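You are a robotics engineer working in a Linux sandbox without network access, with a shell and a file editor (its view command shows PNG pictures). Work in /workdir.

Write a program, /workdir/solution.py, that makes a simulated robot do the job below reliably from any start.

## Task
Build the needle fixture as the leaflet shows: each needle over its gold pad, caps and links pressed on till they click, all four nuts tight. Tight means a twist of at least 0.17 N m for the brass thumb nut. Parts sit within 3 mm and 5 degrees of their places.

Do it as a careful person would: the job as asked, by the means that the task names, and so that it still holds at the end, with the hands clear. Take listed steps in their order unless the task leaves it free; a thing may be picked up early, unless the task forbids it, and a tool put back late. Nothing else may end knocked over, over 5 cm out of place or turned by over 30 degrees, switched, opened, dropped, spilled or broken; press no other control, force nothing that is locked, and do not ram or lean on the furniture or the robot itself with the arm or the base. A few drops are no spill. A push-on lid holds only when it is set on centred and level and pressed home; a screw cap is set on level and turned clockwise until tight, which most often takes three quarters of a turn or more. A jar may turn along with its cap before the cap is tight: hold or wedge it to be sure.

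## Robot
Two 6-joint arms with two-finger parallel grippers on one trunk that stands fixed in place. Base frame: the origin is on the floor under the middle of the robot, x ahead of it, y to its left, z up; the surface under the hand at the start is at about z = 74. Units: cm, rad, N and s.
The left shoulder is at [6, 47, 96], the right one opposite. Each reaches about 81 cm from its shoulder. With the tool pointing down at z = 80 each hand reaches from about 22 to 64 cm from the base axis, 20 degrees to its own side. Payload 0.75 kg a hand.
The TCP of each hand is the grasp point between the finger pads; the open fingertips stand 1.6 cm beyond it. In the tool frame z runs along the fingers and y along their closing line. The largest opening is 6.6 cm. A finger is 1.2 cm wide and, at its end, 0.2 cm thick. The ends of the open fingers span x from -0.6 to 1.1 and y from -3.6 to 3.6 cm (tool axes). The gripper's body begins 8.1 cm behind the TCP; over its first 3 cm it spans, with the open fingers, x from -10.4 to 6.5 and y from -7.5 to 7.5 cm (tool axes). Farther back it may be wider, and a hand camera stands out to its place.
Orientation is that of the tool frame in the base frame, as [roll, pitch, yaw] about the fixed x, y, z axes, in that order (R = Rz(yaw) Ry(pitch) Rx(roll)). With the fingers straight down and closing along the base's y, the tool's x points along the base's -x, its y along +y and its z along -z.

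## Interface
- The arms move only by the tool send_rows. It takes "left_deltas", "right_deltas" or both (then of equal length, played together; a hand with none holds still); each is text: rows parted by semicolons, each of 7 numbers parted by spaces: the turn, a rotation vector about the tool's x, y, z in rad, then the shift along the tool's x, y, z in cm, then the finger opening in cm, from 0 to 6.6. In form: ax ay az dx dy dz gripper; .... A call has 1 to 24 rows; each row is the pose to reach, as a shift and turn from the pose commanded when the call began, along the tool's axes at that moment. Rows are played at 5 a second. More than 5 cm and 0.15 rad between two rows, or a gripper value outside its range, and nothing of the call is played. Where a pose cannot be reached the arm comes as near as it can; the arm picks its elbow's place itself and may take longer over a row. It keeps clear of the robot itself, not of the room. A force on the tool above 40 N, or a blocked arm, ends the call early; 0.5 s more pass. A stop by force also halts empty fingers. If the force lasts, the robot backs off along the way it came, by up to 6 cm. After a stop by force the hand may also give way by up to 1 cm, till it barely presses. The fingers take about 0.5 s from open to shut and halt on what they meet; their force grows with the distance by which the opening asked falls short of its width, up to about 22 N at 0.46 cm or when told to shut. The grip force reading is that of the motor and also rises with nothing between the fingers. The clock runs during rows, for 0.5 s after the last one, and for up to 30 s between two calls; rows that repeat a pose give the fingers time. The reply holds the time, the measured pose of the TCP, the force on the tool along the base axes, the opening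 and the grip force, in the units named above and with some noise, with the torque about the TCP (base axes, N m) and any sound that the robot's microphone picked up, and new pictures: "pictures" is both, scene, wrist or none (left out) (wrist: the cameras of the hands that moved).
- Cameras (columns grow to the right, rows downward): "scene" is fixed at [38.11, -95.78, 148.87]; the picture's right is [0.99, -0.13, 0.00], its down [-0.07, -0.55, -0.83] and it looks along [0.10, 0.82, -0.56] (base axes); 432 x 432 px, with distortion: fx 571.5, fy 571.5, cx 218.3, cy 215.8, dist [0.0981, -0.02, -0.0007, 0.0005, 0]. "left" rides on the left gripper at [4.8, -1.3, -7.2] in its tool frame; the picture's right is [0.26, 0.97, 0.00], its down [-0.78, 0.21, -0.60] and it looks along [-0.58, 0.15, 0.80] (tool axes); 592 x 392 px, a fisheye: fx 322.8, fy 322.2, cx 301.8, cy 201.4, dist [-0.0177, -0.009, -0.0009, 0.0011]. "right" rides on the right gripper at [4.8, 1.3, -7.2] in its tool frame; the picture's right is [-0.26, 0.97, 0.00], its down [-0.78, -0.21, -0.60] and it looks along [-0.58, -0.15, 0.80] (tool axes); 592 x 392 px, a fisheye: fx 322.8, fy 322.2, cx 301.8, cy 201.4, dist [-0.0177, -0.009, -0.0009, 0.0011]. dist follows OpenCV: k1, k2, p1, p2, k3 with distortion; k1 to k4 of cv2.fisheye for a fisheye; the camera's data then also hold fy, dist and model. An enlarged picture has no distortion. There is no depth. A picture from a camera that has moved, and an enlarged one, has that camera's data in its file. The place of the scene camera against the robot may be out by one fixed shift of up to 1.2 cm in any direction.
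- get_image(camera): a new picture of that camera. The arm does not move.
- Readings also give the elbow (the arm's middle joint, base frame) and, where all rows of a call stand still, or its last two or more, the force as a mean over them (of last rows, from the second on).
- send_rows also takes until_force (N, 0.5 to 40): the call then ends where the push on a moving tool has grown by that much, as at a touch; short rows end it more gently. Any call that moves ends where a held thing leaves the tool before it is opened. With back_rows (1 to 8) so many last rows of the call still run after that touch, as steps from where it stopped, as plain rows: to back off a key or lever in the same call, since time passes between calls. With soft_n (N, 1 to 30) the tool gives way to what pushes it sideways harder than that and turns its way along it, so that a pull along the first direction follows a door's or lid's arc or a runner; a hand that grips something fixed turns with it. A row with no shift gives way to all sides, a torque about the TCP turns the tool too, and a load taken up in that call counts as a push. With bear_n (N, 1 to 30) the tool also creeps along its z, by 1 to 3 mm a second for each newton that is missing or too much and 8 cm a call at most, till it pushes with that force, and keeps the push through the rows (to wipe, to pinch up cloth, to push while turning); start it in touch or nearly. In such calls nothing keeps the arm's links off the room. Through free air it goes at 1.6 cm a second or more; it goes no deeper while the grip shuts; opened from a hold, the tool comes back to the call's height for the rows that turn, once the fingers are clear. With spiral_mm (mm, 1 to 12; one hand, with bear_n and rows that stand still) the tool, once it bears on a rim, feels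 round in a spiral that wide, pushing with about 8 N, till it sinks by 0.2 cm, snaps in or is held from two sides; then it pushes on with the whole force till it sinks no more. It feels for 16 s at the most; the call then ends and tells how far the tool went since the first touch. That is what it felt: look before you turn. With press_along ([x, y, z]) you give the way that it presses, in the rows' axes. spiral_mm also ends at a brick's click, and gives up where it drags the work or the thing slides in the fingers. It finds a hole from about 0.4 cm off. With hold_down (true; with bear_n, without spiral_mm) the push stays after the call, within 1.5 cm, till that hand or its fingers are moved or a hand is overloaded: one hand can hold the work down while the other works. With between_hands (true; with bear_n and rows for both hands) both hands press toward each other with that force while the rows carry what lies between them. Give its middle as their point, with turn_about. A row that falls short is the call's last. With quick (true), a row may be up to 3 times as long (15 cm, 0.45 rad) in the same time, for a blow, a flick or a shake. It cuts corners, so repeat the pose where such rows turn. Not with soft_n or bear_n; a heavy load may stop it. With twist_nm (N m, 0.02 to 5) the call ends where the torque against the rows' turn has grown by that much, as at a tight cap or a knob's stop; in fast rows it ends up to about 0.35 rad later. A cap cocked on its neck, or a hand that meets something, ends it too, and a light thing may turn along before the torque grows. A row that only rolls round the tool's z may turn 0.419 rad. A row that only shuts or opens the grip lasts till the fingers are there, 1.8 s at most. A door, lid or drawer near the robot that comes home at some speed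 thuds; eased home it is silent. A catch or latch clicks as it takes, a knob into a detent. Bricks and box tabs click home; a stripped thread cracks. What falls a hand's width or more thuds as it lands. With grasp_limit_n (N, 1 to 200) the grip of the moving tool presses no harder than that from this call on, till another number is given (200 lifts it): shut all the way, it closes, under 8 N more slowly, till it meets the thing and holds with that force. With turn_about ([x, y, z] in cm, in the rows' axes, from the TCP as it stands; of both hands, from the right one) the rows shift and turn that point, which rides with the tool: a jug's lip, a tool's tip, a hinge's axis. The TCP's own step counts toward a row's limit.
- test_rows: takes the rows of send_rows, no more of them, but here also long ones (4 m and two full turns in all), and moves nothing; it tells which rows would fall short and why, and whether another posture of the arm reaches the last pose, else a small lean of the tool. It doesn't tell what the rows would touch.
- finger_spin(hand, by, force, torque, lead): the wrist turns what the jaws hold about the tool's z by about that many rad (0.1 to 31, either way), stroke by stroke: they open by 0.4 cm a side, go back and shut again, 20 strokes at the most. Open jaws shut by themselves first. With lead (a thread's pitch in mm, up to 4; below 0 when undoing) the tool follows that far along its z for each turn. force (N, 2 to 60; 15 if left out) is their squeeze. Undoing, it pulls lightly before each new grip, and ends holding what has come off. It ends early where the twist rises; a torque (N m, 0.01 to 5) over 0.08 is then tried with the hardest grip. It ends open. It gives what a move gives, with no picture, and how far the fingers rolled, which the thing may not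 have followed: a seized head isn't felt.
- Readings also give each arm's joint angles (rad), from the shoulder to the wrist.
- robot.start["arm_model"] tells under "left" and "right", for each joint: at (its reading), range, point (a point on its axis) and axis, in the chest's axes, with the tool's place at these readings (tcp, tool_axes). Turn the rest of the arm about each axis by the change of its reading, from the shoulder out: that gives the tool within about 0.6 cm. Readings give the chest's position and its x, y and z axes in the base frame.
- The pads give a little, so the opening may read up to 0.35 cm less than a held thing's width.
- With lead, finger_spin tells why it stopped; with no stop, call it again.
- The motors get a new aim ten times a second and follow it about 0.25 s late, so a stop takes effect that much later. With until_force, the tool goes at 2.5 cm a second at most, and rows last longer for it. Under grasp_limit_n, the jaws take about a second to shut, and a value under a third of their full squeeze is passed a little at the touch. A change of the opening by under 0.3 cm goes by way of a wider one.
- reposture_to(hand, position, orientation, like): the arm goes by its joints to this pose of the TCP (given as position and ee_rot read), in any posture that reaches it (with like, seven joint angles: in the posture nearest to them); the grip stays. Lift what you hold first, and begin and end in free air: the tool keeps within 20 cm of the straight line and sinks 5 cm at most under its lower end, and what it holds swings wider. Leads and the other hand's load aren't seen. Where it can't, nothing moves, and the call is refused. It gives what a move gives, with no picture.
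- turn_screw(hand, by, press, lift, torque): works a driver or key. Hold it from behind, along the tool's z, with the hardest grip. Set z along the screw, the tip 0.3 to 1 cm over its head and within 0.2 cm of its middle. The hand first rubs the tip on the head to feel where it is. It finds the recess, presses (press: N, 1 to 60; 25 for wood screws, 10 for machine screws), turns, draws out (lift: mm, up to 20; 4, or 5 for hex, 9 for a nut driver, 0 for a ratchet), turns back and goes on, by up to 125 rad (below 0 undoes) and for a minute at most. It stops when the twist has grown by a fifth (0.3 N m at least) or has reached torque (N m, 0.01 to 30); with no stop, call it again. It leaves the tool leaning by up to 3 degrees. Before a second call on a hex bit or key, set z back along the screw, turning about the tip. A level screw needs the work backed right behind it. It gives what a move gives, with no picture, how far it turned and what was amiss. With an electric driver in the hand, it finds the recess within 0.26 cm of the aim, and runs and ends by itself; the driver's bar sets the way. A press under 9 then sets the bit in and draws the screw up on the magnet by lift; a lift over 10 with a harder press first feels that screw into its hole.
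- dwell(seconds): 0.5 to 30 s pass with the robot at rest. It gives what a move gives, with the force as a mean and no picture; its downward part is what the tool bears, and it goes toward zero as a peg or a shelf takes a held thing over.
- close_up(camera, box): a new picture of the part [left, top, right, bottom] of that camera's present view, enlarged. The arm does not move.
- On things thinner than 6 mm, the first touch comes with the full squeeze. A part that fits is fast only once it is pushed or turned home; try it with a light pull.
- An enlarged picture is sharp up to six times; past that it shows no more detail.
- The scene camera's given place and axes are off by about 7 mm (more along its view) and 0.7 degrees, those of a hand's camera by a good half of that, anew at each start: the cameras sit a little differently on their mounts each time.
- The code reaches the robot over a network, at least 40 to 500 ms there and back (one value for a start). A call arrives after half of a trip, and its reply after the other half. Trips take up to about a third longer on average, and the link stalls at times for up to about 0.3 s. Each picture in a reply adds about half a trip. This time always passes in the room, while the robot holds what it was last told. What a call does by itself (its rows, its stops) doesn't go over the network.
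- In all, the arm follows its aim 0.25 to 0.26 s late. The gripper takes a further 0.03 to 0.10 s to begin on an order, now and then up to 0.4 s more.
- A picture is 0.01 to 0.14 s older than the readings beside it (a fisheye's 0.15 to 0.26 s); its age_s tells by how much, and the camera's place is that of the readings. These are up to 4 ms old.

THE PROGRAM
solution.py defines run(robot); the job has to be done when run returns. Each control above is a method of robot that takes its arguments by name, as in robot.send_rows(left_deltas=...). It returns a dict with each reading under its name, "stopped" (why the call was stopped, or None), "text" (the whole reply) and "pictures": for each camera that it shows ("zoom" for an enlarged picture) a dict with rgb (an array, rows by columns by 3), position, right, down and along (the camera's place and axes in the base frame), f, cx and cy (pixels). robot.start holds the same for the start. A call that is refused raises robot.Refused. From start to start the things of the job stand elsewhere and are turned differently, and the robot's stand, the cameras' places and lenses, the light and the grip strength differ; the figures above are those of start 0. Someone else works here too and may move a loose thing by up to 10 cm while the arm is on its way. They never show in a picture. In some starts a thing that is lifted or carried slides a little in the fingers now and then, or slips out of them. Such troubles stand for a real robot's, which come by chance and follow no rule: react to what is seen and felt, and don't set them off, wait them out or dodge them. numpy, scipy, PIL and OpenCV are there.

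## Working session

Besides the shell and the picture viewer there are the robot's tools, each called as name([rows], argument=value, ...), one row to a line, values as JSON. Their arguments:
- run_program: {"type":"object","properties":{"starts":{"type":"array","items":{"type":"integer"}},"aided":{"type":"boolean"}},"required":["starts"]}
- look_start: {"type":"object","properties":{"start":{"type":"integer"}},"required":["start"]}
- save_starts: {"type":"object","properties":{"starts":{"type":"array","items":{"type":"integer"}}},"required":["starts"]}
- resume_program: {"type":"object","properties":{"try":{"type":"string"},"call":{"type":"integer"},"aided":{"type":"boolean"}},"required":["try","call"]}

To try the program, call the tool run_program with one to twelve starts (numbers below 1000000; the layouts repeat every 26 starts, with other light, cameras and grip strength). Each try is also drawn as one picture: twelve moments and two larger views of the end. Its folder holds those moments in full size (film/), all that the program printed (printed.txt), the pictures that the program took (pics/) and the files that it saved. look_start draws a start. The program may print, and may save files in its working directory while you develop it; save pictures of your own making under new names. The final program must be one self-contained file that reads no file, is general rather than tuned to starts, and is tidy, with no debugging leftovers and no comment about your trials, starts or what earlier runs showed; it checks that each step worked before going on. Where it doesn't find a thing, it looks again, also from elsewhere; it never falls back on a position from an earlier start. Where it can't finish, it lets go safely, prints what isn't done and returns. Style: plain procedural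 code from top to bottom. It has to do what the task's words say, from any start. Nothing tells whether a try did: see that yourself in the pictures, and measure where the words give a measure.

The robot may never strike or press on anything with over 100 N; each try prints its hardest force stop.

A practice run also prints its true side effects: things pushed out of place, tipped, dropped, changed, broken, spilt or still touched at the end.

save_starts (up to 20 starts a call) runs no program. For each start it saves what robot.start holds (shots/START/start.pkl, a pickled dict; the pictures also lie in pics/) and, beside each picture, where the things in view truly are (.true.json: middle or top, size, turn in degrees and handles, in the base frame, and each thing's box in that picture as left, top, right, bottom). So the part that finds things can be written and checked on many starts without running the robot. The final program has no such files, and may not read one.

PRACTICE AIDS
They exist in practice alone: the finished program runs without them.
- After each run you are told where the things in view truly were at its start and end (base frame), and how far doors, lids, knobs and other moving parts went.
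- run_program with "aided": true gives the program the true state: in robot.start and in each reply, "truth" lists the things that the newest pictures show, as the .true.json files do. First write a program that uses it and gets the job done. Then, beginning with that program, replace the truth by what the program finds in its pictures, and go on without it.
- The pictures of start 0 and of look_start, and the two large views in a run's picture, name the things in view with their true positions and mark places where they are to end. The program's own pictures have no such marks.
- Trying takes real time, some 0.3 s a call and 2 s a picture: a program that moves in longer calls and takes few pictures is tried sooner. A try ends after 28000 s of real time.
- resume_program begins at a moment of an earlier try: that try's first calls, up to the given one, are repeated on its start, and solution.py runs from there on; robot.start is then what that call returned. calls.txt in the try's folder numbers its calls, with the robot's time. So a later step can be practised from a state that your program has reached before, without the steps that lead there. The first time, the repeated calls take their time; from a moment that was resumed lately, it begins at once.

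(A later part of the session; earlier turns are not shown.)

```bash
cd /workdir; ls; ls dev src; cat src/20_arm.py
```

```text
__pycache__
dev
pics
runs
shots
solution.py
src
start0
dev:
a1.py
a10.py
a11.py
a12.py
a13.py
a14.py
a2.py
a3.py
a4.py
a5.py
a6.py
a7.py
a8.py
a9.py
b1.py
b2.py
ba1.pkl
ba2.pkl
build.sh
c1.py
common.py
dims.py
dry.py
dry2.py
e1.py
e10.py
e11.py
e12.py
e13.py
e14.py
e2.py
e21.py
e22.py
e23.py
e24.py
e25.py
e26.py
e27.py
e28.py
e29.py
e3.py
e30.py
e31.py
e32.py
e33.py
e34.py
e35.py
e36.py
e37.py
e38.py
e39.py
e4.py
e40.py
e41.py
e42.py
e43.py
e44.py
e45.py
e46.py
e47.py
e48.py
e49.py
e5.py
e50.py
e51.py
e52.py
e53.py
e6.py
e7.py
e8.py
e9.py
ed.py
f1.py
f2.py
f3.py
f4.py
g1.py
g10.py
g11.py
g2.py
g3.py
g4.py
g5.py
g6.py
g7.py
g8.py
g9.py
h1.py
h2.py
h3.py
hook.py
k1.py
k2.py
k3.py
k4.py
kin.pkl
lay.py
lib0.py
lint.py
m1.py
mock.py
n.sh
off.py
p1.py
p2.py
p3.py
s1.py
s2.py
s3.py
s4.py
sol.py
t1.py
t2.py
t3.py
t4.py
t5.py
t6.py
t7.py
t8.py
t9.py
u1.py
u2.py
u3.py
v1.py
v2.py
v3.py
v4.py
v5.py
v6.py
vis.py
w1.py
w10.py
w11.py
w2.py
w3.py
w4.py
w5.py
w6.py
w7.py
w8.py
w9.py
x1.py
x2.py
x_drop.py
x_wide.py
y1.py
y10.py
y11.py
y12.py
y13.py
y14.py
y15.py
y16.py
y17.py
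y18.py
y2.py
y3.py
y4.py
y5.py
y6.py
y7.py
y8.py
y9.py
z1.py
z2.py
z3.py
z4.py
z5.py
z6.py
z7.py
z8.py
z9.py

src:
00_head.py
03_parts.py
04_steps.py
05_dots.py
10_geom.py
20_arm.py
30_camera.py
40_calibrate.py
45_start.py
50_shapes.py
55_map.py
57_stock.py
60_plan.py
70_carry.py
75_fit.py
80_drag.py
90_run.py


# ---------------------------------------------------------------- arm model

def new_arm(robot, side):
    start = robot.start
    model = start["arm_model"][side]
    chest = np.array(start["chest position"], float)
    axes = np.array(model["axis"], float)[JOINTS]
    tool = frame(np.array(model["tcp"]) + chest, squared_up(np.transpose(model["tool_axes"])))
    picture = start["pictures"][side]
    arm = {
        "side": side, "sign": 1 if side == "left" else -1,
        "zero": np.array(model["at"])[JOINTS], "range": np.array(model["range"])[JOINTS],
        "points": np.array(model["point"])[JOINTS] + chest,
        "axes": axes / np.linalg.norm(axes, axis=1, keepdims=True),
        "tool": tool, "aim": tool, "q": np.array(model["at"])[JOINTS], "grip": OPEN,
        "lens": {key: picture[key] for key in ("f", "fy", "cx", "cy", "dist", "model")},
        "size": picture["rgb"].shape[1::-1],
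        "mounts": [inv(tool) @ picture_frame(picture)],
        "errors": np.zeros(len(ERROR_SPREAD)), "sights": [],
        "width": OPEN, "held": None, "adrift": True, "clicked": False,
    }
    arm["mount"] = arm["mounts"][0]
    arm["tip"] = inv(arm["mount"]) @ frame(TIP_IN_TOOL)
    return arm


def picture_frame(picture):
    axes = np.transpose([picture["right"], picture["down"], picture["along"]])
    return frame(picture["position"], squared_up(axes))


def forward(arm, q):
    """The tool's frame as the motors read it, and its Jacobian."""
    R, t = np.eye(3), np.zeros(3)
    axes, points = np.empty((6, 3)), np.empty((6, 3))
    for j, turn in enumerate(q - arm["zero"]):
        axis, point = arm["axes"][j], arm["points"][j]
        axes[j], points[j] = R @ axis, R @ point + t
        Q = rot(axis * turn)
        t, R = t + R @ (point - Q @ point), R @ Q
    T = frame(t, R) @ arm["tool"]
    return T, np.r_[np.cross(axes, T[:3, 3] - points).T, axes.T]


def true_camera(arm, q, errors=None):
    """The camera's true frame: joint offsets, sag, the camera's mount and the arm's foot."""
    e = arm["errors"] if errors is None else errors
    T, J = forward(arm, q + e[:6])
    sag = J @ (np.r_[0, e[17:21], 0] * J[2] / 30)
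    T = frame(T[:3, 3] + sag[:3], rot(sag[3:]) @ T[:3, :3])
    lean = rot([e[15], e[16], 0])
    shoulder = arm["points"][1]
    return frame(shoulder - lean @ shoulder + e[12:15], lean) @ T @ step_frame(e[6:12]) @ arm["mount"]


def true_tip(arm, q=None):
    """The frame midway between the fingertips, with the tool's axes."""
    return true_camera(arm, arm["q"] if q is None else q) @ arm["tip"]


def rough_joints(arm, tips):
    """Joint readings, elbow up, for any number of fingertip frames, from the lengths of the links."""
    e = arm["errors"]
    tools = tips @ inv(step_frame(e[6:12]) @ arm["mount"] @ arm["tip"])
    shoulder, elbow, wrist = arm["points"][[1, 2, 4]]
    upper, fore, hand = np.linalg.norm([elbow - shoulder, wrist - elbow, arm["tool"][:3, 3] - wrist], axis=1)
    x, y, z = np.moveaxis(tools[..., :3, 3] - tools[..., :3, 2] * hand - shoulder - e[12:15], -1, 0)
    span = np.sqrt(x * x + y * y + z * z)
    bend = np.arccos(np.clip((span ** 2 - upper ** 2 - fore ** 2) / (2 * upper * fore), -1, 1))
    tilt = np.arccos(z / span) - np.arctan2(fore * np.sin(bend), upper + fore * np.cos(bend))
    offset = np.arccos((elbow - shoulder)[2] / upper) - arm["zero"][1]
    heading = np.arctan2(y, x)
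    side = np.stack([-np.sin(heading), np.cos(heading), 0 * x], axis=-1)
    sine = np.sin(tilt + bend)
    along = np.stack([sine * np.cos(heading), sine * np.sin(heading), np.cos(tilt + bend)], axis=-1)
    along, side, up = [(v[..., None] * tools[..., :3, :3]).sum(axis=-2) for v in (along, side, np.cross(along, side))]
    return np.stack([heading * arm["axes"][0, 2], tilt - offset, bend + offset,
                     arm["sign"] * np.arctan2(-side[..., 2], -up[..., 2]), np.arccos(np.clip(along[..., 2], -1, 1)),
                     arm["sign"] * np.arctan2(-along[..., 1], -along[..., 0])], axis=-1) - e[:6]


def read_joints(arm, T, q):
    """Joint angles near q at which the motors read the tool frame T."""
    for _ in range(3):
        T0, J = forward(arm, q)
        q = q + np.linalg.solve(J, np.r_[T[:3, 3] - T0[:3, 3], rot_vector(T[:3, :3] @ T0[:3, :3].T)])
    return q


def joints_for(arm, tip, near=None):
    """Joint readings that truly put the fingertips at the frame tip, or None."""
    q = rough_joints(arm, tip) if near is None else near
    for _ in range(12 if margin_of(arm, q) > -0.3 else 0):
        T = true_tip(arm, q)
        tool, J = forward(arm, q)
        turn = rot_vector(tip[:3, :3] @ T[:3, :3].T)
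        shift = tip[:3, 3] - T[:3, 3] - np.cross(turn, T[:3, 3] - tool[:3, 3])
        change = np.linalg.lstsq(J, np.r_[shift, turn], rcond=None)[0]
        q = q + change * min(1.0, 0.3 / (np.abs(change).max() + 1e-9))
        if np.abs(change).max() < 1e-4:
            return q
    return None


def margin_of(arm, q):
    """How far the joints are from their stops and from a straight elbow or wrist, in rad."""
    if q is None:
        return -1.0
    low = np.maximum(arm["range"][:, 0] + 0.08, [-9, -9, 0.55, -1.9, 0.3, -9])
    high = np.minimum(arm["range"][:, 1] - [0, 0.01, 0, 0, 0.05, 0.08], [9, 9, 9, 1.9, 9, 9])
    return np.minimum(q - low, high - q).min(axis=-1)


# ---------------------------------------------------------------- moving

def take_reply(arm, reply):
    side = arm["side"]
    tool = frame(reply[side + "_position"], Rotation.from_euler("xyz", reply[side + "_ee_rot"]).as_matrix())
    q = np.array(reply[side + "_joint angles"])[JOINTS]
    T, J = forward(arm, q)
    miss = np.r_[tool[:3, 3] - T[:3, 3], rot_vector(tool[:3, :3] @ T[:3, :3].T), np.zeros(6)]
    weight = np.repeat([100, 1500, 1000, 1000], 3)
    arm["q"] = q + np.linalg.lstsq(np.r_[J, np.eye(6)] * weight[:, None], miss * weight, rcond=None)[0]
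    arm["width"] = reply[side + "_grip_width"]
    arm["clicked"] |= "snap" in reply["text"] or "click" in reply["text"]
    arm["reply"] = reply  #D
    if reply["stopped"]:
        arm.update(aim=forward(arm, lead(arm, arm["q"], 0))[0], adrift=True)


def lead(arm, q, way):
    """The command that makes the joints pass q against friction; way runs from -1 to 1 for each."""
    lag = (LAG_LOW + LAG_HIGH) / 2 + way * (LAG_HIGH - LAG_LOW) / 2
    lag[1] *= abs(forward(arm, q)[1][2, 1])
    return q + lag


def send(robot, arm, steps, grips, **options):
    """Sends rows of a shift and a turn each; gives the reason if the call stopped early."""
    rows = [np.r_[step[3:].round(3), step[:3].round(2), round(float(grip), 2)] for step, grip in zip(steps, grips)]
    text = ";".join(" ".join("%.3f" % value for value in row) for row in rows)
    reply = robot.send_rows(**{arm["side"] + "_deltas": text}, pictures="none", **options)
    arm["aim"] = arm["aim"] @ frame(rows[-1][3:6], rot(rows[-1][:3]))
    arm["grip"] = rows[-1][6]
    take_reply(arm, reply)
    return reply["stopped"]


def play(robot, arm, commands, grip=None):
    """Sends joint commands, with more rows before the first if that is far off."""
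    poses = [forward(arm, q)[0] for q in commands]
    gap = frame_step(inv(arm["aim"]) @ poses[0])
    count = int(max(np.linalg.norm(gap[:3]) / 4.5, np.linalg.norm(gap[3:]) / 0.14)) + 1
    poses = [blend(arm["aim"], poses[0], i / count) for i in range(1, count)] + poses
    for first in range(0, len(poses), 24):
        steps = [frame_step(inv(arm["aim"]) @ pose) for pose in poses[first:first + 24]]
        stopped = send(robot, arm, steps, [arm["grip"] if grip is None else grip] * len(steps))
        if stopped:
            raise RuntimeError(stopped)


def take_command(robot, arm, q):
    """Commands a pose outright, so that the rows that follow start from a known one."""
    T = forward(arm, lead(arm, q, 0))[0]
    angles = Rotation.from_matrix(T[:3, :3]).as_euler("xyz")
    reply = robot.reposture_to(hand=arm["side"], position=T[:3, 3].tolist(), orientation=angles.tolist(),
                               like=np.insert(q, 2, 0).tolist())
    arm.update(aim=T, adrift=False)
    take_reply(arm, reply)


def commands_along(arm, path, stride, swing=0.13):
    """Rows through the joint path, no longer than stride (cm) and swing (rad)."""
    out = []
    for a, b in zip(path, path[1:]):
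        frames = [forward(arm, a + (b - a) * t)[0] for t in np.linspace(0, 1, 5)]
        steps = np.array([frame_step(inv(A) @ B) for A, B in zip(frames, frames[1:])])
        shift, turn = np.linalg.norm(steps[:, :3], axis=1).max(), np.linalg.norm(steps[:, 3:], axis=1).max()
        count = int(np.ceil(max(4 * shift / stride, 4 * turn / swing, 1e-6)))
        way = np.clip((b - a) / 0.002, -1, 1)
        out += [lead(arm, a + (b - a) * (i + 1) / count, way) for i in range(count)]
    return out


def follow(robot, arm, path, stride=4.0, grip=None):
    """Moves from where the arm is through the joint path, and eases off at its end."""
    commands = commands_along(arm, [arm["q"]] + list(path), stride)
    eased = (commands[-1] + lead(arm, path[-1], 0)) / 2
    play(robot, arm, commands + [commands[-1], eased], grip)
```

```bash
cd /workdir/dev; cat g11.py; cat ed.py; cat build.sh; grep -n "send(robot\|commands_along\|play(robot" ../src/*.py
```

```text
from g3 import *
d=load('031_start104'); print([k for k in d['snap'] if k!='ready'][-4:]); b=snap(d,473); arm=b['arms'][0]
print(b['placed'],arm['adrift'],arm['q'],true_tip(arm)[:3,3],arm['held'] is None)
class R:
    def send_rows(self,**k):
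        rows=np.array([[float(x) for x in r.split()] for r in k['right_deltas'].split(';')]); print(rows)
        prev=np.zeros(7)
        for r in rows: print(np.linalg.norm(r[3:6]-prev[3:6]).round(2),np.linalg.norm(rot_vector(rot(prev[:3]).T@rot(r[:3]))).round(3)); prev=r
        raise SystemExit
_f=sol.follow
def f(robot,arm,path,*a,**k):
    for q in path: print('path',q.round(3),true_tip(arm,q)[:3,3].round(2))
    return _f(robot,arm,path,*a,**k)
sol.follow=f
sol.secure(R(),b)
def sub(f, a, b, n=1):
    p='/workdir/src/'+f; s=open(p).read()
    assert s.count(a)>=1, (f,a)
    assert n!=1 or s.count(a)==1, (f,a,s.count(a))
    open(p,'w').write(s.replace(a,b))
def fn(f, name, text):
    import re
    p='/workdir/src/'+f; s=open(p).read()
    m=re.search(r'^(@cache\n)?def %s\(.*?(?=\n\n\n|\Z)' % name, s, re.S|re.M)
    assert m, name
    new=text.strip('\n')
    end=m.end()
    if not new: s=s[:m.start()].rstrip('\n')+('\n\n\n' if not s[:m.start()].rstrip('\n').split('\n')[-1].startswith('# --') else '\n\n')+s[end:].lstrip('\n')
    else: s=s[:m.start()]+new+s[end:]
    open(p,'w').write(s.rstrip('\n')+'\n')
#!/bin/bash
# usage: build.sh [final | dev files]
cd /workdir
cat src/*.py dev/hook.py > dev/sol.py
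if [ "$1" = final ]; then cat src/*.py | grep -v '#D$' > solution.py; else cat src/*.py dev/hook.py $(for f in "$@"; do echo dev/$f; done) > solution.py; fi
python3 -m py_compile solution.py && python3 -m pyflakes solution.py 2>/dev/null; wc -l solution.py
../src/20_arm.py:140:def send(robot, arm, steps, grips, **options):
../src/20_arm.py:151:def play(robot, arm, commands, grip=None):
../src/20_arm.py:159:        stopped = send(robot, arm, steps, [arm["grip"] if grip is None else grip] * len(steps))
../src/20_arm.py:174:def commands_along(arm, path, stride, swing=0.13):
../src/20_arm.py:189:    commands = commands_along(arm, [arm["q"]] + list(path), stride)
../src/20_arm.py:191:    play(robot, arm, commands + [commands[-1], eased], grip)
../src/70_carry.py:13:        if not send(robot, arm, np.zeros((len(grips), 6)), np.clip(grips, 0, OPEN)):
../src/75_fit.py:73:            play(robot, arm, [lead(arm, q, way) - J[2] * force / STIFFNESS] * 3)
../src/75_fit.py:75:    play(robot, arm, [lead(arm, arm["q"], 0)] * 2)
../src/75_fit.py:133:    return send(robot, arm, steps, [grip] * len(steps), **options)
../src/75_fit.py:146:    play(robot, arm, [lead(arm, joints_for(arm, tip, arm["q"]), 0)] * 3, 0.0)
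```

```bash
cd /workdir; cat src/60_plan.py
```

```text
# ---------------------------------------------------------------- choosing grips and places

@cache
def grips_for(kind):
    """All the ways to hold a kind of part, in its axes; swivel is an axis about which the pads leave it free."""
    grips = []
    for touch, (across, past), (wide, high), turns, most, rolls, skews, cost in GRIPS[kind.split()[-1]]:
        leans = np.arange(-int(most / 0.15), int(most / 0.15) + 1) * 0.15
        for turn, lean, roll, (tilt, twist, shift), spare in product(turns, leans, rolls, skews, (1.6, 0.8)):
            side, hand = frame(touch, rot([roll, 0, 0])), hand_frame((0, 0, 0), turn, lean) @ frame((across, 0, past))
            width = wide * abs(np.cos(roll)) + high * abs(np.sin(roll))
            span = width + 0.6 * abs(tilt) + 2.0 * abs(twist)
            extra = 0.8 * (spare < 1) + 5 * (abs(lean) > 0.46 and cost < 5) + np.abs([tilt, twist, shift]) @ [20, 26, 4]
            skew = frame(R=rot([tilt * np.cos(turn), tilt * np.sin(turn), twist]))
            approach = side @ skew @ hand @ frame((0, shift, 0))
            grips.append((side @ hand, approach, touch, (0, 0, "arm" in kind and width > 1.5),
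                          width, span, min(OPEN, span + spare + 2 * abs(shift)), 0.45 - 0.5 * abs(tilt), cost + extra))
    fields = [("frame", float, (4, 4)), ("approach", float, (4, 4)), ("touch", float, 3), ("swivel", float, 3)]
    return np.array(grips, dtype=fields + [(name, float) for name in ("width", "span", "opening", "give", "cost")])


def off_table(tips, grips):
    """The fingertips' frames raised so that the open fingers clear the table, and the cost of so shallow a grip."""
    drop = 0.5 * np.abs(tips[..., 2, 0]) + (grips["opening"] / 2 + 0.18) * np.abs(tips[..., 2, 1])
    lift = np.maximum(0, TABLE + 0.12 + drop - tips[..., 2, 3])
    tips = tips.copy()
    tips[..., 2, 3] += lift
    return tips, np.where(lift < grips["give"], 3 * lift, np.inf)


@cache
def hand_points():
    """Points on the fingers, then on the body, and how each moves along y with the width held and the opening."""
    (low, high), upper = np.array(FINGER_HULLS[0]).reshape(2, 4, 3), np.array(FINGER_HULLS[1]).reshape(2, 4, 3)
    finger = np.concatenate([low + t * (high[[0, 2, 1, 3]] - low) for t in (0, 0.15, 0.3, 0.5, 0.75, 1)]
                            + [upper.mean(axis=0)[[0, 2, 1, 3]]])
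    outer = np.tile([0, 0, 0.5, 0.5], 7)
    still = np.zeros(len(HAND_BODY))
    return (np.r_[finger, finger * [1, -1, 1], HAND_BODY],
            np.r_[0.5 - outer, outer - 0.5, still], np.r_[outer, -outer, still])


def steep_enough(tips):
    """Whether the hand may lean so; further when the fingertips are well above the table."""
    return tips[..., 2, 2] < np.where(tips[..., 2, 3] > TABLE + 4.5, -0.4, -0.6)


def hand_costs(arm, tips, grips, layers):
    """How awkward each fingertip frame is: leaning, near the joints' stops or near things; inf if it won't do."""
    shape = tips.shape[:-2]
    tips, grips = tips.reshape(-1, 4, 4), np.broadcast_to(grips, shape).ravel()
    costs = np.full(len(tips), np.inf)
    rows = np.nonzero(steep_enough(tips))[0]
    margin = margin_of(arm, rough_joints(arm, tips[rows]))
    rows, margin = rows[margin > 0], margin[margin > 0]
    points, by_width, by_opening = hand_points()
    fingers, body = slice(-len(HAND_BODY)), slice(-len(HAND_BODY), None)
    for first in range(0, len(rows), 2000):
        some, slack = rows[first:first + 2000], margin[first:first + 2000]
        local = np.tile(points, (len(some), 1, 1))
        local[..., 1] += grips["width"][some, None] * by_width + grips["opening"][some, None] * by_opening
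        world = local @ tips[some, :3, :3].transpose(0, 2, 1) + tips[some, None, :3, 3]
        tops = layers[cells_of(world)]
        tops[:, body, 0] = tops[:, body, 2].clip(1.0)
        depth = (tops - (world[..., 2:] - TABLE)).clip(0)
        hazard = depth[:, body, 3] / LEVELS[-1]
        cost = (depth.max(axis=1).clip(0, 0.5)[:, 1:3] @ [4, 1.2] + 3 * np.tanh(depth[:, fingers, 3].sum(axis=1) / 12)
                + 55 * hazard.max(axis=1) + hazard.sum(axis=1)
                + 5 * (1 + tips[some, 2, 2]) + 6 * np.maximum(0, 0.2 - slack) + 500 * np.maximum(0, 0.03 - slack))
        costs[some] = np.where(depth[..., 0].max(axis=1) > 0.1, np.inf, cost)
    return costs.reshape(shape)


def clutter_near(bench, point):
    """The clutter's heights; what a part at point lies on or beside can't be high."""
    near = np.linalg.norm(map_points(0)[..., :2] - point[:2], axis=2) < 3.5
    return np.where(near, bench["clutter"].clip(0, 2.0), bench["clutter"])


def room_for(bench, part):
    things = on_base(bench, bench["plate"]) + shapes_of(others_than(bench, part))
    return obstacles(things, clutter_near(bench, place_of(part)))


def taking_costs(arm, poses, grips, layers):
    """The cost of coming along the fingers to a part at each pose with each grip, and the fingertips' frames."""
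    tips, shallow = off_table(poses @ grips["approach"], grips)
    costs = hand_costs(arm, tips, grips, layers) + grips["cost"] + shallow
    able = np.isfinite(costs)
    costs[able] += np.where(margin_of(arm, rough_joints(arm, backed(tips[able], 8.0))) > -0.22, 0, np.inf)
    return costs, tips


def pick_costs(bench, arm, part, layers):
    """The cost of taking a part with each of its grips; those like one that has missed cost more."""
    costs, tips = taking_costs(arm, part["pose"], grips_for(part["kind"]), layers)
    for tip in bench["missed"]:
        costs += 5 * np.exp(-((tips - tip)[:, :3] ** 2 @ [3, 3, 3, 0.5]).sum(axis=1))
    return costs


def turns_of(kind):
    period = SHAPES[kind]["period"] or np.pi / 12
    return np.array([frame(R=rot_z(turn)) for turn in np.arange(0, 2 * np.pi - 1e-3, period)])


def site_costs(bench, arm, step, grips, plate):
    """The cost of fitting a part, held with each of the grips, at each of the turns at which it fits."""
    kind, goal, _ = step
    tips = (plate @ flat_frame(*goal) @ turns_of(kind))[:, None] @ grips["frame"]
    costs = hand_costs(arm, tips, grips, obstacles(on_base(bench, plate), bench["clutter"])) + 8 * (1 + tips[..., 2, 2])
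    roll = -arm["sign"] * rough_joints(arm, tips)[..., 5]
    return costs + (3 * np.maximum(0, roll + 0.3) if kind == "nut" else 0.1 * np.abs(roll))


def fitting_costs(bench, arm, step, plate):
    """The same for all the grips of a part, at the best turn."""
    grips = grips_for(step[0])
    costs = np.full(len(grips), np.inf)
    costs[grips["cost"] < 5] = site_costs(bench, arm, step, grips[grips["cost"] < 5], plate).min(axis=0)
    return costs


def direct_way(bench, part, step):
    """The cost, arm and grip with which a part is best taken and fitted in one go; no grip if that is too awkward."""
    layers, ways, easiest = room_for(bench, part), [], np.inf
    for arm in bench["arms"]:
        costs = pick_costs(bench, arm, part, layers)
        easiest = min(easiest, costs.min())
        costs += fitting_costs(bench, arm, step, bench["plate"])
        ways.append((costs.min(), arm, grips_for(part["kind"])[costs.argmin()]))
    cost, arm, grip = min(ways, key=lambda way: way[0])
    return cost, arm, grip if cost < max(11, easiest + 5) else None


def free_places(bench, arm, part, rest, outcome):
    """Random poses in which to let go of a part, those in which it ends, and how cramped or near the edge each is."""
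    shape = SHAPES[part["kind"]]
    used = heights(on_base(bench, bench["plate"]) + shapes_of(others_than(bench, part))) > 0
    room = cv2.distanceTransform((bench["free"] & ~used & ~bench["reserved"]).astype(np.uint8), cv2.DIST_L2, 5) * CELL
    reach = np.linalg.norm(map_points(0)[..., :2] - arm["points"][1, :2], axis=2)
    spots = map_points(0)[(room > 1.0) & (reach < 70) & (map_points(0)[..., 0] < bench["first plate"][0, 3] + 9)]
    if not len(spots):
        return np.zeros((0, 4, 4)), np.zeros((0, 4, 4)), np.zeros(0)
    places = np.tile(np.eye(4), (8000, 1, 1))
    places[:, :3, 3] = RANDOM.choice(spots, len(places))
    places[:, :3, :3] = Rotation.from_rotvec(RANDOM.uniform(-np.pi, np.pi, (len(places), 1)) * [0, 0, 1]).as_matrix()
    start, end = resting(shape, rest), resting(shape, outcome)
    start[:2, 3] = end[:2, 3]
    body = apply(end, body_of(shape, 1.2))
    rows, columns = cells_of(body @ places[:, :3, :3].transpose(0, 2, 1) + places[:, None, :3, 3])
    gaps, inward = room[rows, columns].min(axis=1), (rows.min(axis=1) - bench["front edge"]) * CELL
    cramped = 1.5 * np.maximum(0, 2.0 - gaps) + 0.5 * np.maximum(0, 5.0 - inward)
    chosen = np.nonzero(gaps > 0.7)[0][:700]
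    return places[chosen] @ start, places[chosen] @ end, cramped[chosen]


def fewer(costs, count):
    """The indices of some of the cheapest of the finite costs, chosen with a little chance."""
    order = np.argsort(costs + RANDOM.uniform(0, 2.5, len(costs)))[:count]
    return order[np.isfinite(costs[order])]


def onward_costs(bench, step, poses, layers, upright):
    """The cost of going on from each pose: of fitting the part from there, or else of standing it up."""
    kind, goal, _ = step
    grips, worker = grips_for(kind), nearest_arm(bench, apply(bench["planned plate"], goal[:3]))
    costs = 25 + 0.5 * np.abs(np.linalg.norm(poses[:, :2, 3] - worker["points"][1, :2], axis=1) - 45)
    rights = [suited(kind, rest, outcome, grips) for rest, outcome, extra in ways_down(kind) if extra < 20]
    down = grips["frame"][:, :3, 2] @ poses[0, 2, :3] < -0.6
    for arm in bench["arms"]:
        if upright:
            after = fitting_costs(bench, arm, step, bench["planned plate"])
        else:
            after = np.where(np.any(rights, axis=0), 8.0, np.inf)
        some = fewer(np.where(down, after + grips["cost"], np.inf), 50)
        if len(some):
            then = taking_costs(arm, poses[:, None], grips[some], layers)[0] + after[some]
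            costs = np.minimum(costs, then.min(axis=1))
    return costs


def tipping(tips):
    """Whether one finger lies so far over the other that it tips a part over as the hand draws away."""
    return np.abs(tips[..., 2, 1]) > 0.72


def drawn_aside(tips):
    """The fingertips' frames drawn level toward the lower finger's side."""
    aside = tips.copy()
    aside[..., :2, 3] -= 5 * tips[..., :2, 1] * tips[..., 2:3, 1]
    return aside


def ways_down(kind):
    """The rests in which a part may be let go, each with the rest that it then falls or is tipped into, and a cost."""
    upright, lying = SHAPES[kind]["rests"][0], 2.04 if kind == "cap" else QUARTER
    rests = [(upright, 0), ((np.pi, 0, 0), 80)] + [((0, 0.6, 0), 8)] * (kind == "cap")
    for side in (-1, 1):
        rests.append(((side * lying, 0.07 * ("arm" in kind), 0), 40))
        if "link" in kind or not SHAPES[kind]["period"]:
            rests.append(((0, side * lying, 0), 40 if "link" in kind else 25))
    ways = [(rest, rest, cost) for rest, cost in rests]
    if "arm" in kind:
        ways += [((0.7, -0.1, 0), upright, 8), ((-0.7, -0.1, 0), upright, 8), ((0, -1.3, 0), upright, 19)]
    return sorted(ways, key=lambda way: way[2])


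def suited(kind, rest, outcome, grips):
    """Which grips let the hand hold a part in a rest, and tip it over from there if and only if that is meant."""
    tips = resting(SHAPES[kind], rest) @ grips["frame"]
    if rest[0] != outcome[0]:
        return steep_enough(tips) & tipping(tips) & (grips["touch"][:, 0] == 0)
    return steep_enough(tips) & ~tipping(tips)


def best_put(bench, arm, part, grips, costs):
    """The cost, the grip and the pose with which a part is best set down on its way to the base."""
    kind = part["kind"]
    step = next(step for step in STEPS[len(bench["fitted"]):] + STEPS if step[0] == kind)
    layers = obstacles(on_base(bench, bench["plate"]) + shapes_of(others_than(bench, part)), bench["clutter"])
    strict = layers.copy()
    strict[..., 0] = np.maximum(layers[..., 2], widened((bench["clutter"] + 1.5) * ~bench["free"], 1.2) - 0.4)
    best = (np.inf, None, None)
    for rest, outcome, extra in ways_down(kind):
        tipped, some = rest[0] != outcome[0], fewer(np.where(suited(kind, rest, outcome, grips), costs, np.inf), 20)
        if not len(some) or costs[some].min() + extra > best[0] - 3:
            continue
        poses, ends, cramped = free_places(bench, arm, part, rest, outcome)
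        tips = poses[:, None] @ grips["frame"][some]
        totals = hand_costs(arm, tips, grips[some], strict if tipped else layers) + costs[some] + cramped[:, None]
        if tipped:
            totals += hand_costs(arm, drawn_aside(tips), grips[some], strict) + cramped[:, None]
        able = np.isfinite(totals).any(axis=1)
        if able.any():
            poses, ends, totals = poses[able], ends[able], totals[able]
            far = np.linalg.norm(poses[:, :2, 3] - place_of(part)[:2], axis=1)
            totals += (onward_costs(bench, step, ends, layers, extra < 20) + extra + 0.02 * far)[:, None]
            i, j = np.unravel_index(totals.argmin(), totals.shape)
            best = min(best, (totals[i, j], grips[some[j]], poses[i]), key=lambda way: way[0])
    return best


def relay_way(bench, part):
    """The cost, arm and grip with which a part is best taken to a better place, if need be with a tight squeeze."""
    layers, ways = room_for(bench, part), []
    for _ in range(3):
        for arm in bench["arms"]:
            cost, grip, _ = best_put(bench, arm, part, grips_for(part["kind"]), pick_costs(bench, arm, part, layers))
            ways.append((cost, arm, grip))
        if any(grip is not None for _, _, grip in ways):
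            break
        layers[..., 0] = -widened(-layers[..., 0], CELL)
    return min(ways, key=lambda way: way[0])
```

```bash
cd /workdir; cat src/70_carry.py
```

```text
# ---------------------------------------------------------------- taking and setting down

def miss_of(arm, tip):
    return (tip - true_tip(arm))[:3, 3]


def set_grip(robot, arm, opening):
    """Opens or shuts the fingers gently, with the arm at rest."""
    for _ in range(3):
        grips = np.linspace(arm["width"], opening, int(abs(opening - arm["width"]) / 0.6) + 2)[1:].tolist() + [opening]
        if not send(robot, arm, np.zeros((len(grips), 6)), np.clip(grips, 0, OPEN)):
            return
    raise RuntimeError("the fingers were stopped")


def vantage(arm, tip, back, shift):
    """A place behind tip from which the camera sees what lies there."""
    places = [tip @ frame((share * shift, 0, -back)) for share in (1, 0.5, 0)]
    return next((place for place in places if margin_of(arm, joints_for(arm, place)) > -0.05), places[-1])


def holding(arm):
    return arm["held"] is not None and arm["width"] > max(0.15, arm["held"]["grip"]["width"] - 0.7)


def held_part(arm):
    return dict(arm["held"], pose=true_tip(arm) @ arm["held"]["pose"])


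def between_pads(grip, pose):
    """The pose nearest to this one that a part can have between the shut fingers."""
    nominal = inv(grip["frame"])[:3, :3]
    axes = np.array([[0, 1, 0], nominal @ grip["swivel"]])
    pitch, swivel = axes * (rot_vector(pose[:3, :3] @ nominal.T) @ np.linalg.pinv(axes))[:, None]
    touch = np.clip(apply(pose, grip["touch"]), [-9, -0.07, -9], [9, 0.07, 9])
    return frame(touch, rot(pitch) @ rot(swivel) @ nominal) @ frame(-grip["touch"])


def close_on(robot, arm, tip, grip):
    """Comes down along the fingers to tip and shuts them; backs off and tells if that went wrong."""
    glide(robot, arm, backed(tip, 1.8), 0.8, grip["opening"])
    glide(robot, arm, shifted(tip, miss_of(arm, backed(tip, 1.8)) * [0.5, 0.5, 0]), 0.5)
    note("  at grip", (miss_of(arm, tip) @ tip[:3, :3]).round(2))  #D
    if miss_of(arm, tip) @ tip[:3, 2] < 0.45:
        set_grip(robot, arm, 0.0)
        note("  shut %.2f of %.2f" % (arm["width"], grip["width"]))  #D
        if max(0.15, grip["width"] - 0.55) < arm["width"] < grip["span"] + 0.35:
            return True
        set_grip(robot, arm, grip["opening"])
    glide(robot, arm, backed(true_tip(arm), 4.0))
    return False


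def let_go(robot, arm, opening):
    arm["held"] = None
    set_grip(robot, arm, opening)
    glide(robot, arm, backed(true_tip(arm), 3.0), 1.0)


def take(robot, bench, arm, part, grip):
    """Looks at a part from over it, grips it and lifts it."""
    kind, shape, planned = part["kind"], SHAPES[part["kind"]], part["pose"] @ grip["approach"]
    TAG[0] = "take " + kind  #D
    note("take", kind, arm["side"], place_of(part).round(1), "lean %.0f" % np.degrees(np.pi - lean_of(planned)), "x %.1f w %.2f span %.2f cost %.1f" % (grip["touch"][0], grip["width"], grip["span"], grip["cost"]))  #D
    call_on(robot, bench, arm)
    bench["missed"].append(planned)
    behind = apply(inv(grip["approach"]), body_of(shape))[:, 0].max()
    move_over(robot, arm, vantage(arm, planned, 8.0, max(0.0, behind - 2.5)), OPEN)
    view = dict(look_at(robot, arm, part, 1.8), least=0.6)
    loose = "arm" in kind or over_plate(bench["plate"], place_of(part))
    guesses = [shifted(part["pose"], [x, y, 0]) for x, y in ((0, 0), (0.7, 0), (-0.7, 0), (0, 0.7), (0, -0.7))]
    pose = make_out([view], kind, guesses, 0.3, *((0.1, 0.02) if loose else ()))
    merit = merit_of([view], kind, pose)
    LOG[view["n"]]["fit"] = (kind, pose)  #D
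    note("  seen #%d %.2f" % (view["n"], merit), (place_of(dict(part, pose=pose)) - place_of(part)).round(2), np.degrees(rot_vector(pose[:3, :3] @ part["pose"][:3, :3].T)).round(1))  #D
    least = np.clip(part.get("weakest", 1.0) - 0.7 - 0.6 * planned[2, 2], 0.3, 0.48)
    if merit < least or ("arm" in kind and wrong_way_up(view, shape, pose)):
        lose(bench, part)
        raise RuntimeError("the %s doesn't lie as it did" % kind)
    part["pose"] = pose
    tip = off_table(pose @ grip["approach"], grip)[0]
    glide(robot, arm, backed(tip, 6.0))
    if not close_on(robot, arm, tip, grip):
        part["misses"] = part.get("misses", 0) + 1
        if part["misses"] == 2:
            if merit < SURE:
                bench["tried"].append((kind, place_of(part)))
            lose(bench, part)
        raise RuntimeError("the fingers didn't get hold of the %s" % kind)
    held = between_pads(grip, inv(true_tip(arm)) @ pose)
    held[1, 3] -= apply(held, grip["touch"])[1]
    arm["held"] = {"kind": kind, "pose": held, "grip": grip}
    bench["parts"] = others_than(bench, part)
    glide(robot, arm, raised(true_tip(arm), 2.5), 1.0)
    if not holding(arm):
        raise RuntimeError("the %s slipped out" % kind)
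    bench["missed"].pop()


def check_held(arm, view):
    """Measures where the held part sits in the fingers, as it may have slid; gives the share of its edges seen."""
    if not holding(arm):
        raise RuntimeError("the %s slipped out" % arm["held"]["kind"])
    shape, before, grip = SHAPES[arm["held"]["kind"]], arm["held"]["pose"], arm["held"]["grip"]
    own = dict(seen_from(view, inv(arm["tip"])), least=0.25)
    cuts = cuts_around([own], shape, before, 1.0, np.clip(110 / radius_of(shape), 20, 45))
    axes = np.array([[0, 1, 0], before[:3, :3] @ grip["swivel"]])
    motions = np.r_[np.eye(6)[:3], np.c_[np.cross(axes, before[:3, :3] @ (middle_of(shape) - grip["touch"])), axes]]
    fits = []
    for slide, spread, doubt in SLIDES:
        search = np.array(spread)[:, None] * motions
        rough = hunt(cuts, shape, shifted(before, [0, 0, slide]), search)
        pose = between_pads(grip, fit(cuts, shape, rough, rough, 2 * search))
        slid = abs(apply(pose - before, grip["touch"])[2])
        fits.append((rate(cuts, shape, pose)[0] - doubt - 0.15 * slid, pose))
    share, pose = max(fits, key=lambda item: item[0])
    LOG[view["n"]]["fit"] = (arm["held"]["kind"], view["frame"] @ arm["tip"] @ pose)  #D
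    note("  in hand #%d" % view["n"], np.array([f[0] for f in fits]).round(2), "w %.2f" % arm["width"], np.r_[(apply(pose, grip["touch"]) - apply(inv(grip["frame"]), grip["touch"])).round(2), np.degrees(rot_vector(pose[:3, :3] @ grip["frame"][:3, :3])).round(1)])  #D
    if share > 0.35:
        arm["held"]["pose"] = pose
    return share


def laying(arm, pose):
    """The fingertips' frame that lays the held part at pose, or as near to that as the hand may lean."""
    held = arm["held"]
    tip = pose @ inv(held["pose"])
    if steep_enough(tip):
        return tip
    tip = pose @ held["grip"]["frame"]
    return raised(tip, TABLE - apply(tip @ held["pose"], body_of(SHAPES[held["kind"]]))[:, 2].min())


def set_down(robot, bench, arm):
    """Sets what the arm holds on a free place of the table, and tips it over there if it is to be righted."""
    kind, grip = arm["held"]["kind"], arm["held"]["grip"]
    TAG[0] = "put " + kind  #D
    way = best_put(bench, arm, held_part(arm), np.array([grip]), np.zeros(1))
    pose = way[2]
    if pose is None:
        raise RuntimeError("no room to set the %s down" % kind)
    note("put", kind, pose[:3, 3].round(1), "lean %.0f cost %.1f" % (np.degrees(lean_of(pose)), way[0]))  #D
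    move_over(robot, arm, raised(laying(arm, pose), 3.0))
    check_held(arm, look_at(robot, arm, held_part(arm), 1.0))
    tip = laying(arm, pose)
    glide(robot, arm, raised(tip, -0.05), 0.5)
    note("  down", miss_of(arm, tip).round(2))  #D
    if miss_of(arm, tip)[2] < -0.8:
        bench["reserved"] = bench["reserved"] | (heights(shapes_of([held_part(arm)])) > 0)
        raise RuntimeError("something lies where the %s was to go" % kind)
    part = {"kind": kind, "pose": shifted(pose, -miss_of(arm, tip) * [1, 1, 0])}
    bench["parts"].append(part)
    if lean_of(pose) > 0.2:
        lose(bench, part)
    if tipping(pose @ grip["frame"]):
        arm["held"] = None
        set_grip(robot, arm, grip["width"] + 0.5)
        glide(robot, arm, drawn_aside(tip), 0.3)
    else:
        let_go(robot, arm, min(grip["opening"], arm["width"] + 1.6))


def free_hands(robot, bench):
    """Sets down what a hand still holds, or notes where it was lost."""
    for arm in bench["arms"]:
        if arm["held"]:
            set_grip(robot, arm, 0.0)
        if holding(arm):
            set_down(robot, bench, arm)
        elif arm["held"]:
            lose(bench, held_part(arm))
            arm["held"] = None


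def relay(robot, bench, part):
    """Takes a part to a place from which it is easier to go on."""
    part = lying_on(bench, part) or part
    _, arm, grip = relay_way(bench, part)
    note("relay cost %.1f" % _)  #D
    if grip is None:
        lose(bench, part)
        raise RuntimeError("no way to move the %s" % part["kind"])
    take(robot, bench, arm, part, grip)
    set_down(robot, bench, arm)
```

```bash
cd /workdir; cat src/90_run.py; cat src/04_steps.py
```

```text
# ---------------------------------------------------------------- the job

def get_ready(robot, bench):
    """Measures the fingers and the arms, finds the base and takes stock of the parts."""
    arms = bench["arms"]
    measured = [measure_fingers(arm, start_view(robot, arm)) for arm in arms]
    views = [scene_view(robot.start["pictures"]["scene"])] + [start_view(robot, arm) for arm in arms]
    for arm in arms:
        take_command(robot, arm, joints_for(arm, home_of(arm)))
    plate = find_plate(views + [scene_view(robot.get_image(camera="scene")["pictures"]["scene"])], AHEAD)
    ahead = AHEAD if plate is None else plate[:3, 3]
    for arm, done in zip(arms, measured):
        backdrop = ahead + [-8, 16 * arm["sign"], 0]
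        for turn in (0.0, 0.4, -0.4):
            if not done and view_from(robot, call_on(robot, bench, arm), backdrop, 22, 0.4, 0, turn):
                done = measure_fingers(arm, look(robot, arm))
                note("fingers again", done)  #D
    find_base(robot, bench, arms[0], ahead)
    for arm in arms:
        views = calibrate(robot, bench, call_on(robot, bench, arm), arm is arms[0], 7)
        note("calibrated", arm["side"], len(views), bench["plate"][:2, 3].round(1))  #D
        if len(views) < 3:
            raise LookupError("the %s camera doesn't make out the base" % arm["side"])
        arm["table"] = table_colour(views, bench["plate"])
    bench["first plate"] = bench["plate"].copy()
    survey(robot, bench, apply(bench["plate"], np.c_[SURVEY, np.zeros(len(SURVEY))]), SHAPES)
    note("stock", *["%s:%.2f" % (part["kind"].replace(" ", "_"), part["merit"]) for part in bench["parts"]])  #D
    for kind in SHAPES:
        if lacking(bench, kind):
            search(robot, bench, kind)
    snapshot(bench)  #D


def go_on(robot, bench):
    """Does the one thing that is most pressing."""
    free_hands(robot, bench)
    if bench["base lost"]:
        find_base(robot, bench, nearest_arm(bench, bench["plate"][:3, 3]), bench["plate"][:3, 3])
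    elif bench["lost"]:
        search(robot, bench, bench["lost"].pop())
    elif out_of_reach(bench, bench["plate"]) > (0.6 if len(bench["fitted"]) > 2 else 0.0) and not fits_from_afar(bench):
        bring_base(robot, bench)
    elif bench["placed"]:
        secure(robot, bench)
    else:
        fit_next(robot, bench)


def build(robot, bench):
    """Goes through the leaflet, trying again after each mishap as long as there is progress."""
    idle = 0
    while len(bench["fitted"]) < len(STEPS) and idle < (30 if len(bench["fitted"]) > 2 else 50):
        done = len(bench["fitted"])
        checkpoint(bench)  #D
        try:
            go_on(robot, bench)
        except (RuntimeError, ValueError, robot.Refused) as trouble:
            print("Trying again:", trouble)
            if "force" in str(trouble):
                bench["missed"] += bench["missed"][-1:] * 3
                idle += 3
            note("TROUBLE", trouble, traceback.format_exc() if isinstance(trouble, ValueError) else "")  #D
        idle = 0 if len(bench["fitted"]) > done else idle + 1


def stand_clear(robot, bench):
    """Lets go of whatever is held and takes both hands away."""
    for _ in range(3):
        try:
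            free_hands(robot, bench)
            send_home(robot, bench["arms"])
            return
        except (RuntimeError, ValueError, robot.Refused) as trouble:
            print("Trying again:", trouble)


def run(robot):
    cv2.setNumThreads(1)
    bench = {
        "arms": [new_arm(robot, side) for side in ("right", "left")],
        "parts": [], "fitted": [], "lost": [], "last seen": {}, "missed": [], "tried": [], "placed": None, "refits": 0,
        "plate": None,
        "free": np.zeros(MAP_SIZE, bool), "reserved": np.zeros(MAP_SIZE, bool),
        "solid": np.ones((len(LEVELS), MAP_SIZE[0] // 2, MAP_SIZE[1] // 2), bool),
    }
    BENCH.append(bench)  #D
    for arm in bench["arms"]:
        take_reply(arm, robot.start)
    try:
        get_ready(robot, bench)
        build(robot, bench)
    except (LookupError, RuntimeError, ValueError, robot.Refused) as trouble:
        print("Stopped:", trouble)
        note("STOPPED", traceback.format_exc())  #D
    stand_clear(robot, bench)
    left = [part["kind"] + " (in place, but not felt to be fast)" for part in bench["fitted"] if not part["fast"]]
    left += [kind for kind, _, _ in STEPS[len(bench["fitted"]):]]
    print("Not done: " + ", ".join(left) if left else "The fixture is built.")

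# The base, in its own axes, from the top of its plate.
STUDS = [(5.2, y) for y in (7.2, 2.4, -2.4, -7.2)]
PINS = [(-3, y) for y in (5.6, -5.6)]
SOCKETS = [(-6.2, y) for y in (8.75, 6.85, -6.85, -8.75)]
ARM_YAWS = [np.arctan2(pad - y, -1.4 - x) for (x, y), pad in zip(STUDS, (3, 1, -1, -3))]
BASE = {"solids": [(0, 0, -1.1, 0, *PLATE_HALF)] + [(*at, 0, 4.0, 0.3) for at in STUDS]
        + [(*at, 0, 2.2, 0.3) for at in PINS] + [(*at, 0, 1.15, 0.55) for at in SOCKETS]
        + [(x + 3 * np.cos(yaw), y + 3 * np.sin(yaw), 0, 3.25, 0.75) for (x, y), yaw in zip(STUDS, ARM_YAWS)]}
# The leaflet's steps: a part, its x, y, z and yaw on the base, and how far over that it first touches.
STEPS = ([("nest", (-3, 0, 0, QUARTER), 2.2), ("board", (-3, 0, 1.0, -QUARTER), 0.25)]
         + [("cap", (*at, 1.24, 0), 1.0) for at in PINS]
         + [("red link", (-6.2, 7.8, 0, QUARTER), 1.15), ("black link", (-6.2, -7.8, 0, QUARTER), 1.15)]
         + [("pillar", (*at, 0, 0), 4.0) for at in STUDS]
         + [(colour + " arm", (*at, 2.4, yaw), 1.6)
            for colour, at, yaw in zip(("red", "yellow", "green", "black"), STUDS, ARM_YAWS)]
         + [("nut", (*at, 3.3, 0), 0.7) for at in STUDS])
WIDE = ("nest", "board")
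SNAPS = ("cap", "red link", "black link")
# The twist at which a nut counts as tight, and the fingertips' height over its seat while they turn it.
NUT_TWIST = 0.21
NUT_GRIP = 0.8

# Ways to hold a part: where the pads touch, where the fingertips then are (across and past that), the widths along
# y and z there, the hand's headings, its largest lean, its rolls, and a cost; from 5 on the part can't be fitted so.
# For reach or room, the hand may come at some with a skew (tilt, turn and shift) that the shutting fingers take out.
ROUND = np.arange(36) * np.pi / 18
ALONG = np.array([0, np.pi])
SIDES = np.arange(4) * QUARTER
SQUARE = [(0, 0, 0)]
TURNED = SQUARE + [(0, way * turn, 0) for way in (-1, 1) for turn in (0.25, 0.5, 0.75)]
SKEWED = TURNED + [(turn, 0, 0) for _, turn, _ in TURNED[1:]]
ASIDE = SQUARE + [(way * tilt, 0, way * shift) for way in (-1, 1) for tilt, shift in ((0.28, 0), (0, 1.25), (0, 1.7))]
GRIPS = {
    "nest": [((x, 0, 0.75), (0, 0.45), (5.66, 0), ALONG, 0.8, [0], SQUARE, abs(x) / 4) for x in (0, -2.4, 2.4)]
            + [((x, 0, 0.7), (0, 0.5), (1.87, 0), ALONG, 0.5, [0], SQUARE, 12) for x in (-5.75, 5.75)],
    "board": [((0, -0.9, 1.1), (0, 0.5), (1.47, 0), ALONG, 0.9, [0], TURNED, 0),
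              ((0, -0.9, 1.1), (0, 0.5), (2.18, 0), ALONG + QUARTER, 0.9, [0], SQUARE, 0.5)],
    "cap": [((0, 0, 1.15), (0, 0.45), (1.57, 0), ROUND, 0.9, [0], ASIDE, 0),
            ((0, 0, 0.12), (0, 0.3), (3.2, 0), ROUND, 3.2, [0], SQUARE, 7)],
    "pillar": [((0, 0, 1.7), (0, 0.6), (1.58, 0), ROUND, 2.5, [0], ASIDE, 0),
               ((0, 0, 1.8), (0, 0.2), (1.58, 0), ROUND, 0.9, [0], SQUARE, 14)],
    "nut": [((0, 0, 1.3), (0.33, 1.0), (2.38, 0), ROUND, 0, [0], SQUARE, 0),
            ((0, 0, 1.35), (0, 0.6), (2.38, 0), ROUND, 3.2, [0], ASIDE, 5),
            ((0, 0, 1.35), (0, 0.25), (2.38, 0), ROUND, 0.9, [0], SQUARE, 14),
            ((0, 0, 0.35), (0, 0.25), (1.64, 0), ROUND, 3.2, [0], SQUARE, 14)],
    "link": [((0, 0, 2.4), (0, 0.5), (1.08, 0), ALONG, 1.7, [0], TURNED, 0),
             ((0, 0, 2.2), (0, 0.4), (2.98, 0), ALONG + QUARTER, 3.2, [0], SQUARE, 1)],
    "arm": [((0, 0, 0.55), (0, 0.3), (1.79, 0), np.pi + np.array([0, -0.4, 0.4]), 0.9, [0], SQUARE, 0),
            ((0, 0, 0.55), (0, 0.3), (1.79, 0), [0, -0.4, 0.4], 0.9, [0], SQUARE, 5),
            ((0, 0, 0.44), (0, 0.2), (1.79, 0.89), ALONG, 0.9, SIDES[1:], SQUARE, 5),
            ((0, 0, 0.44), (0, -0.35), (1.79, 0.89), ALONG, 0.5, SIDES[1::2], SQUARE, 13),
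            ((2.0, 0, 0.44), (0, 0.25), (0.57, 0.84), ALONG, 0.9, SIDES, SKEWED, 7),
            ((4.5, 0, 0.44), (0, 0.25), (0.57, 0.84), ALONG, 0.9, SIDES, SKEWED, 7)],
    "socket": [((0, 0, 0.7), (0, 0.4), (1.1, 0), ROUND, 0.9, [0], SQUARE, 0)],
}
# How a held part may have moved: its slide along the fingers, the spread of x, y, z, pitch and swivel, and a doubt.
SLIDES = [(0.0, (0.12, 0.02, 0.0, 0.0, 0.05), 0.0), (0.1, (0.15, 0.02, 0.15, 0.0, 0.05), 0.03),
          (0.5, (0.2, 0.02, 0.2, 0.0, 0.05), 0.03), (0.1, (0.25, 0.02, 0.25, 0.12, 0.15), 0.14)]
```

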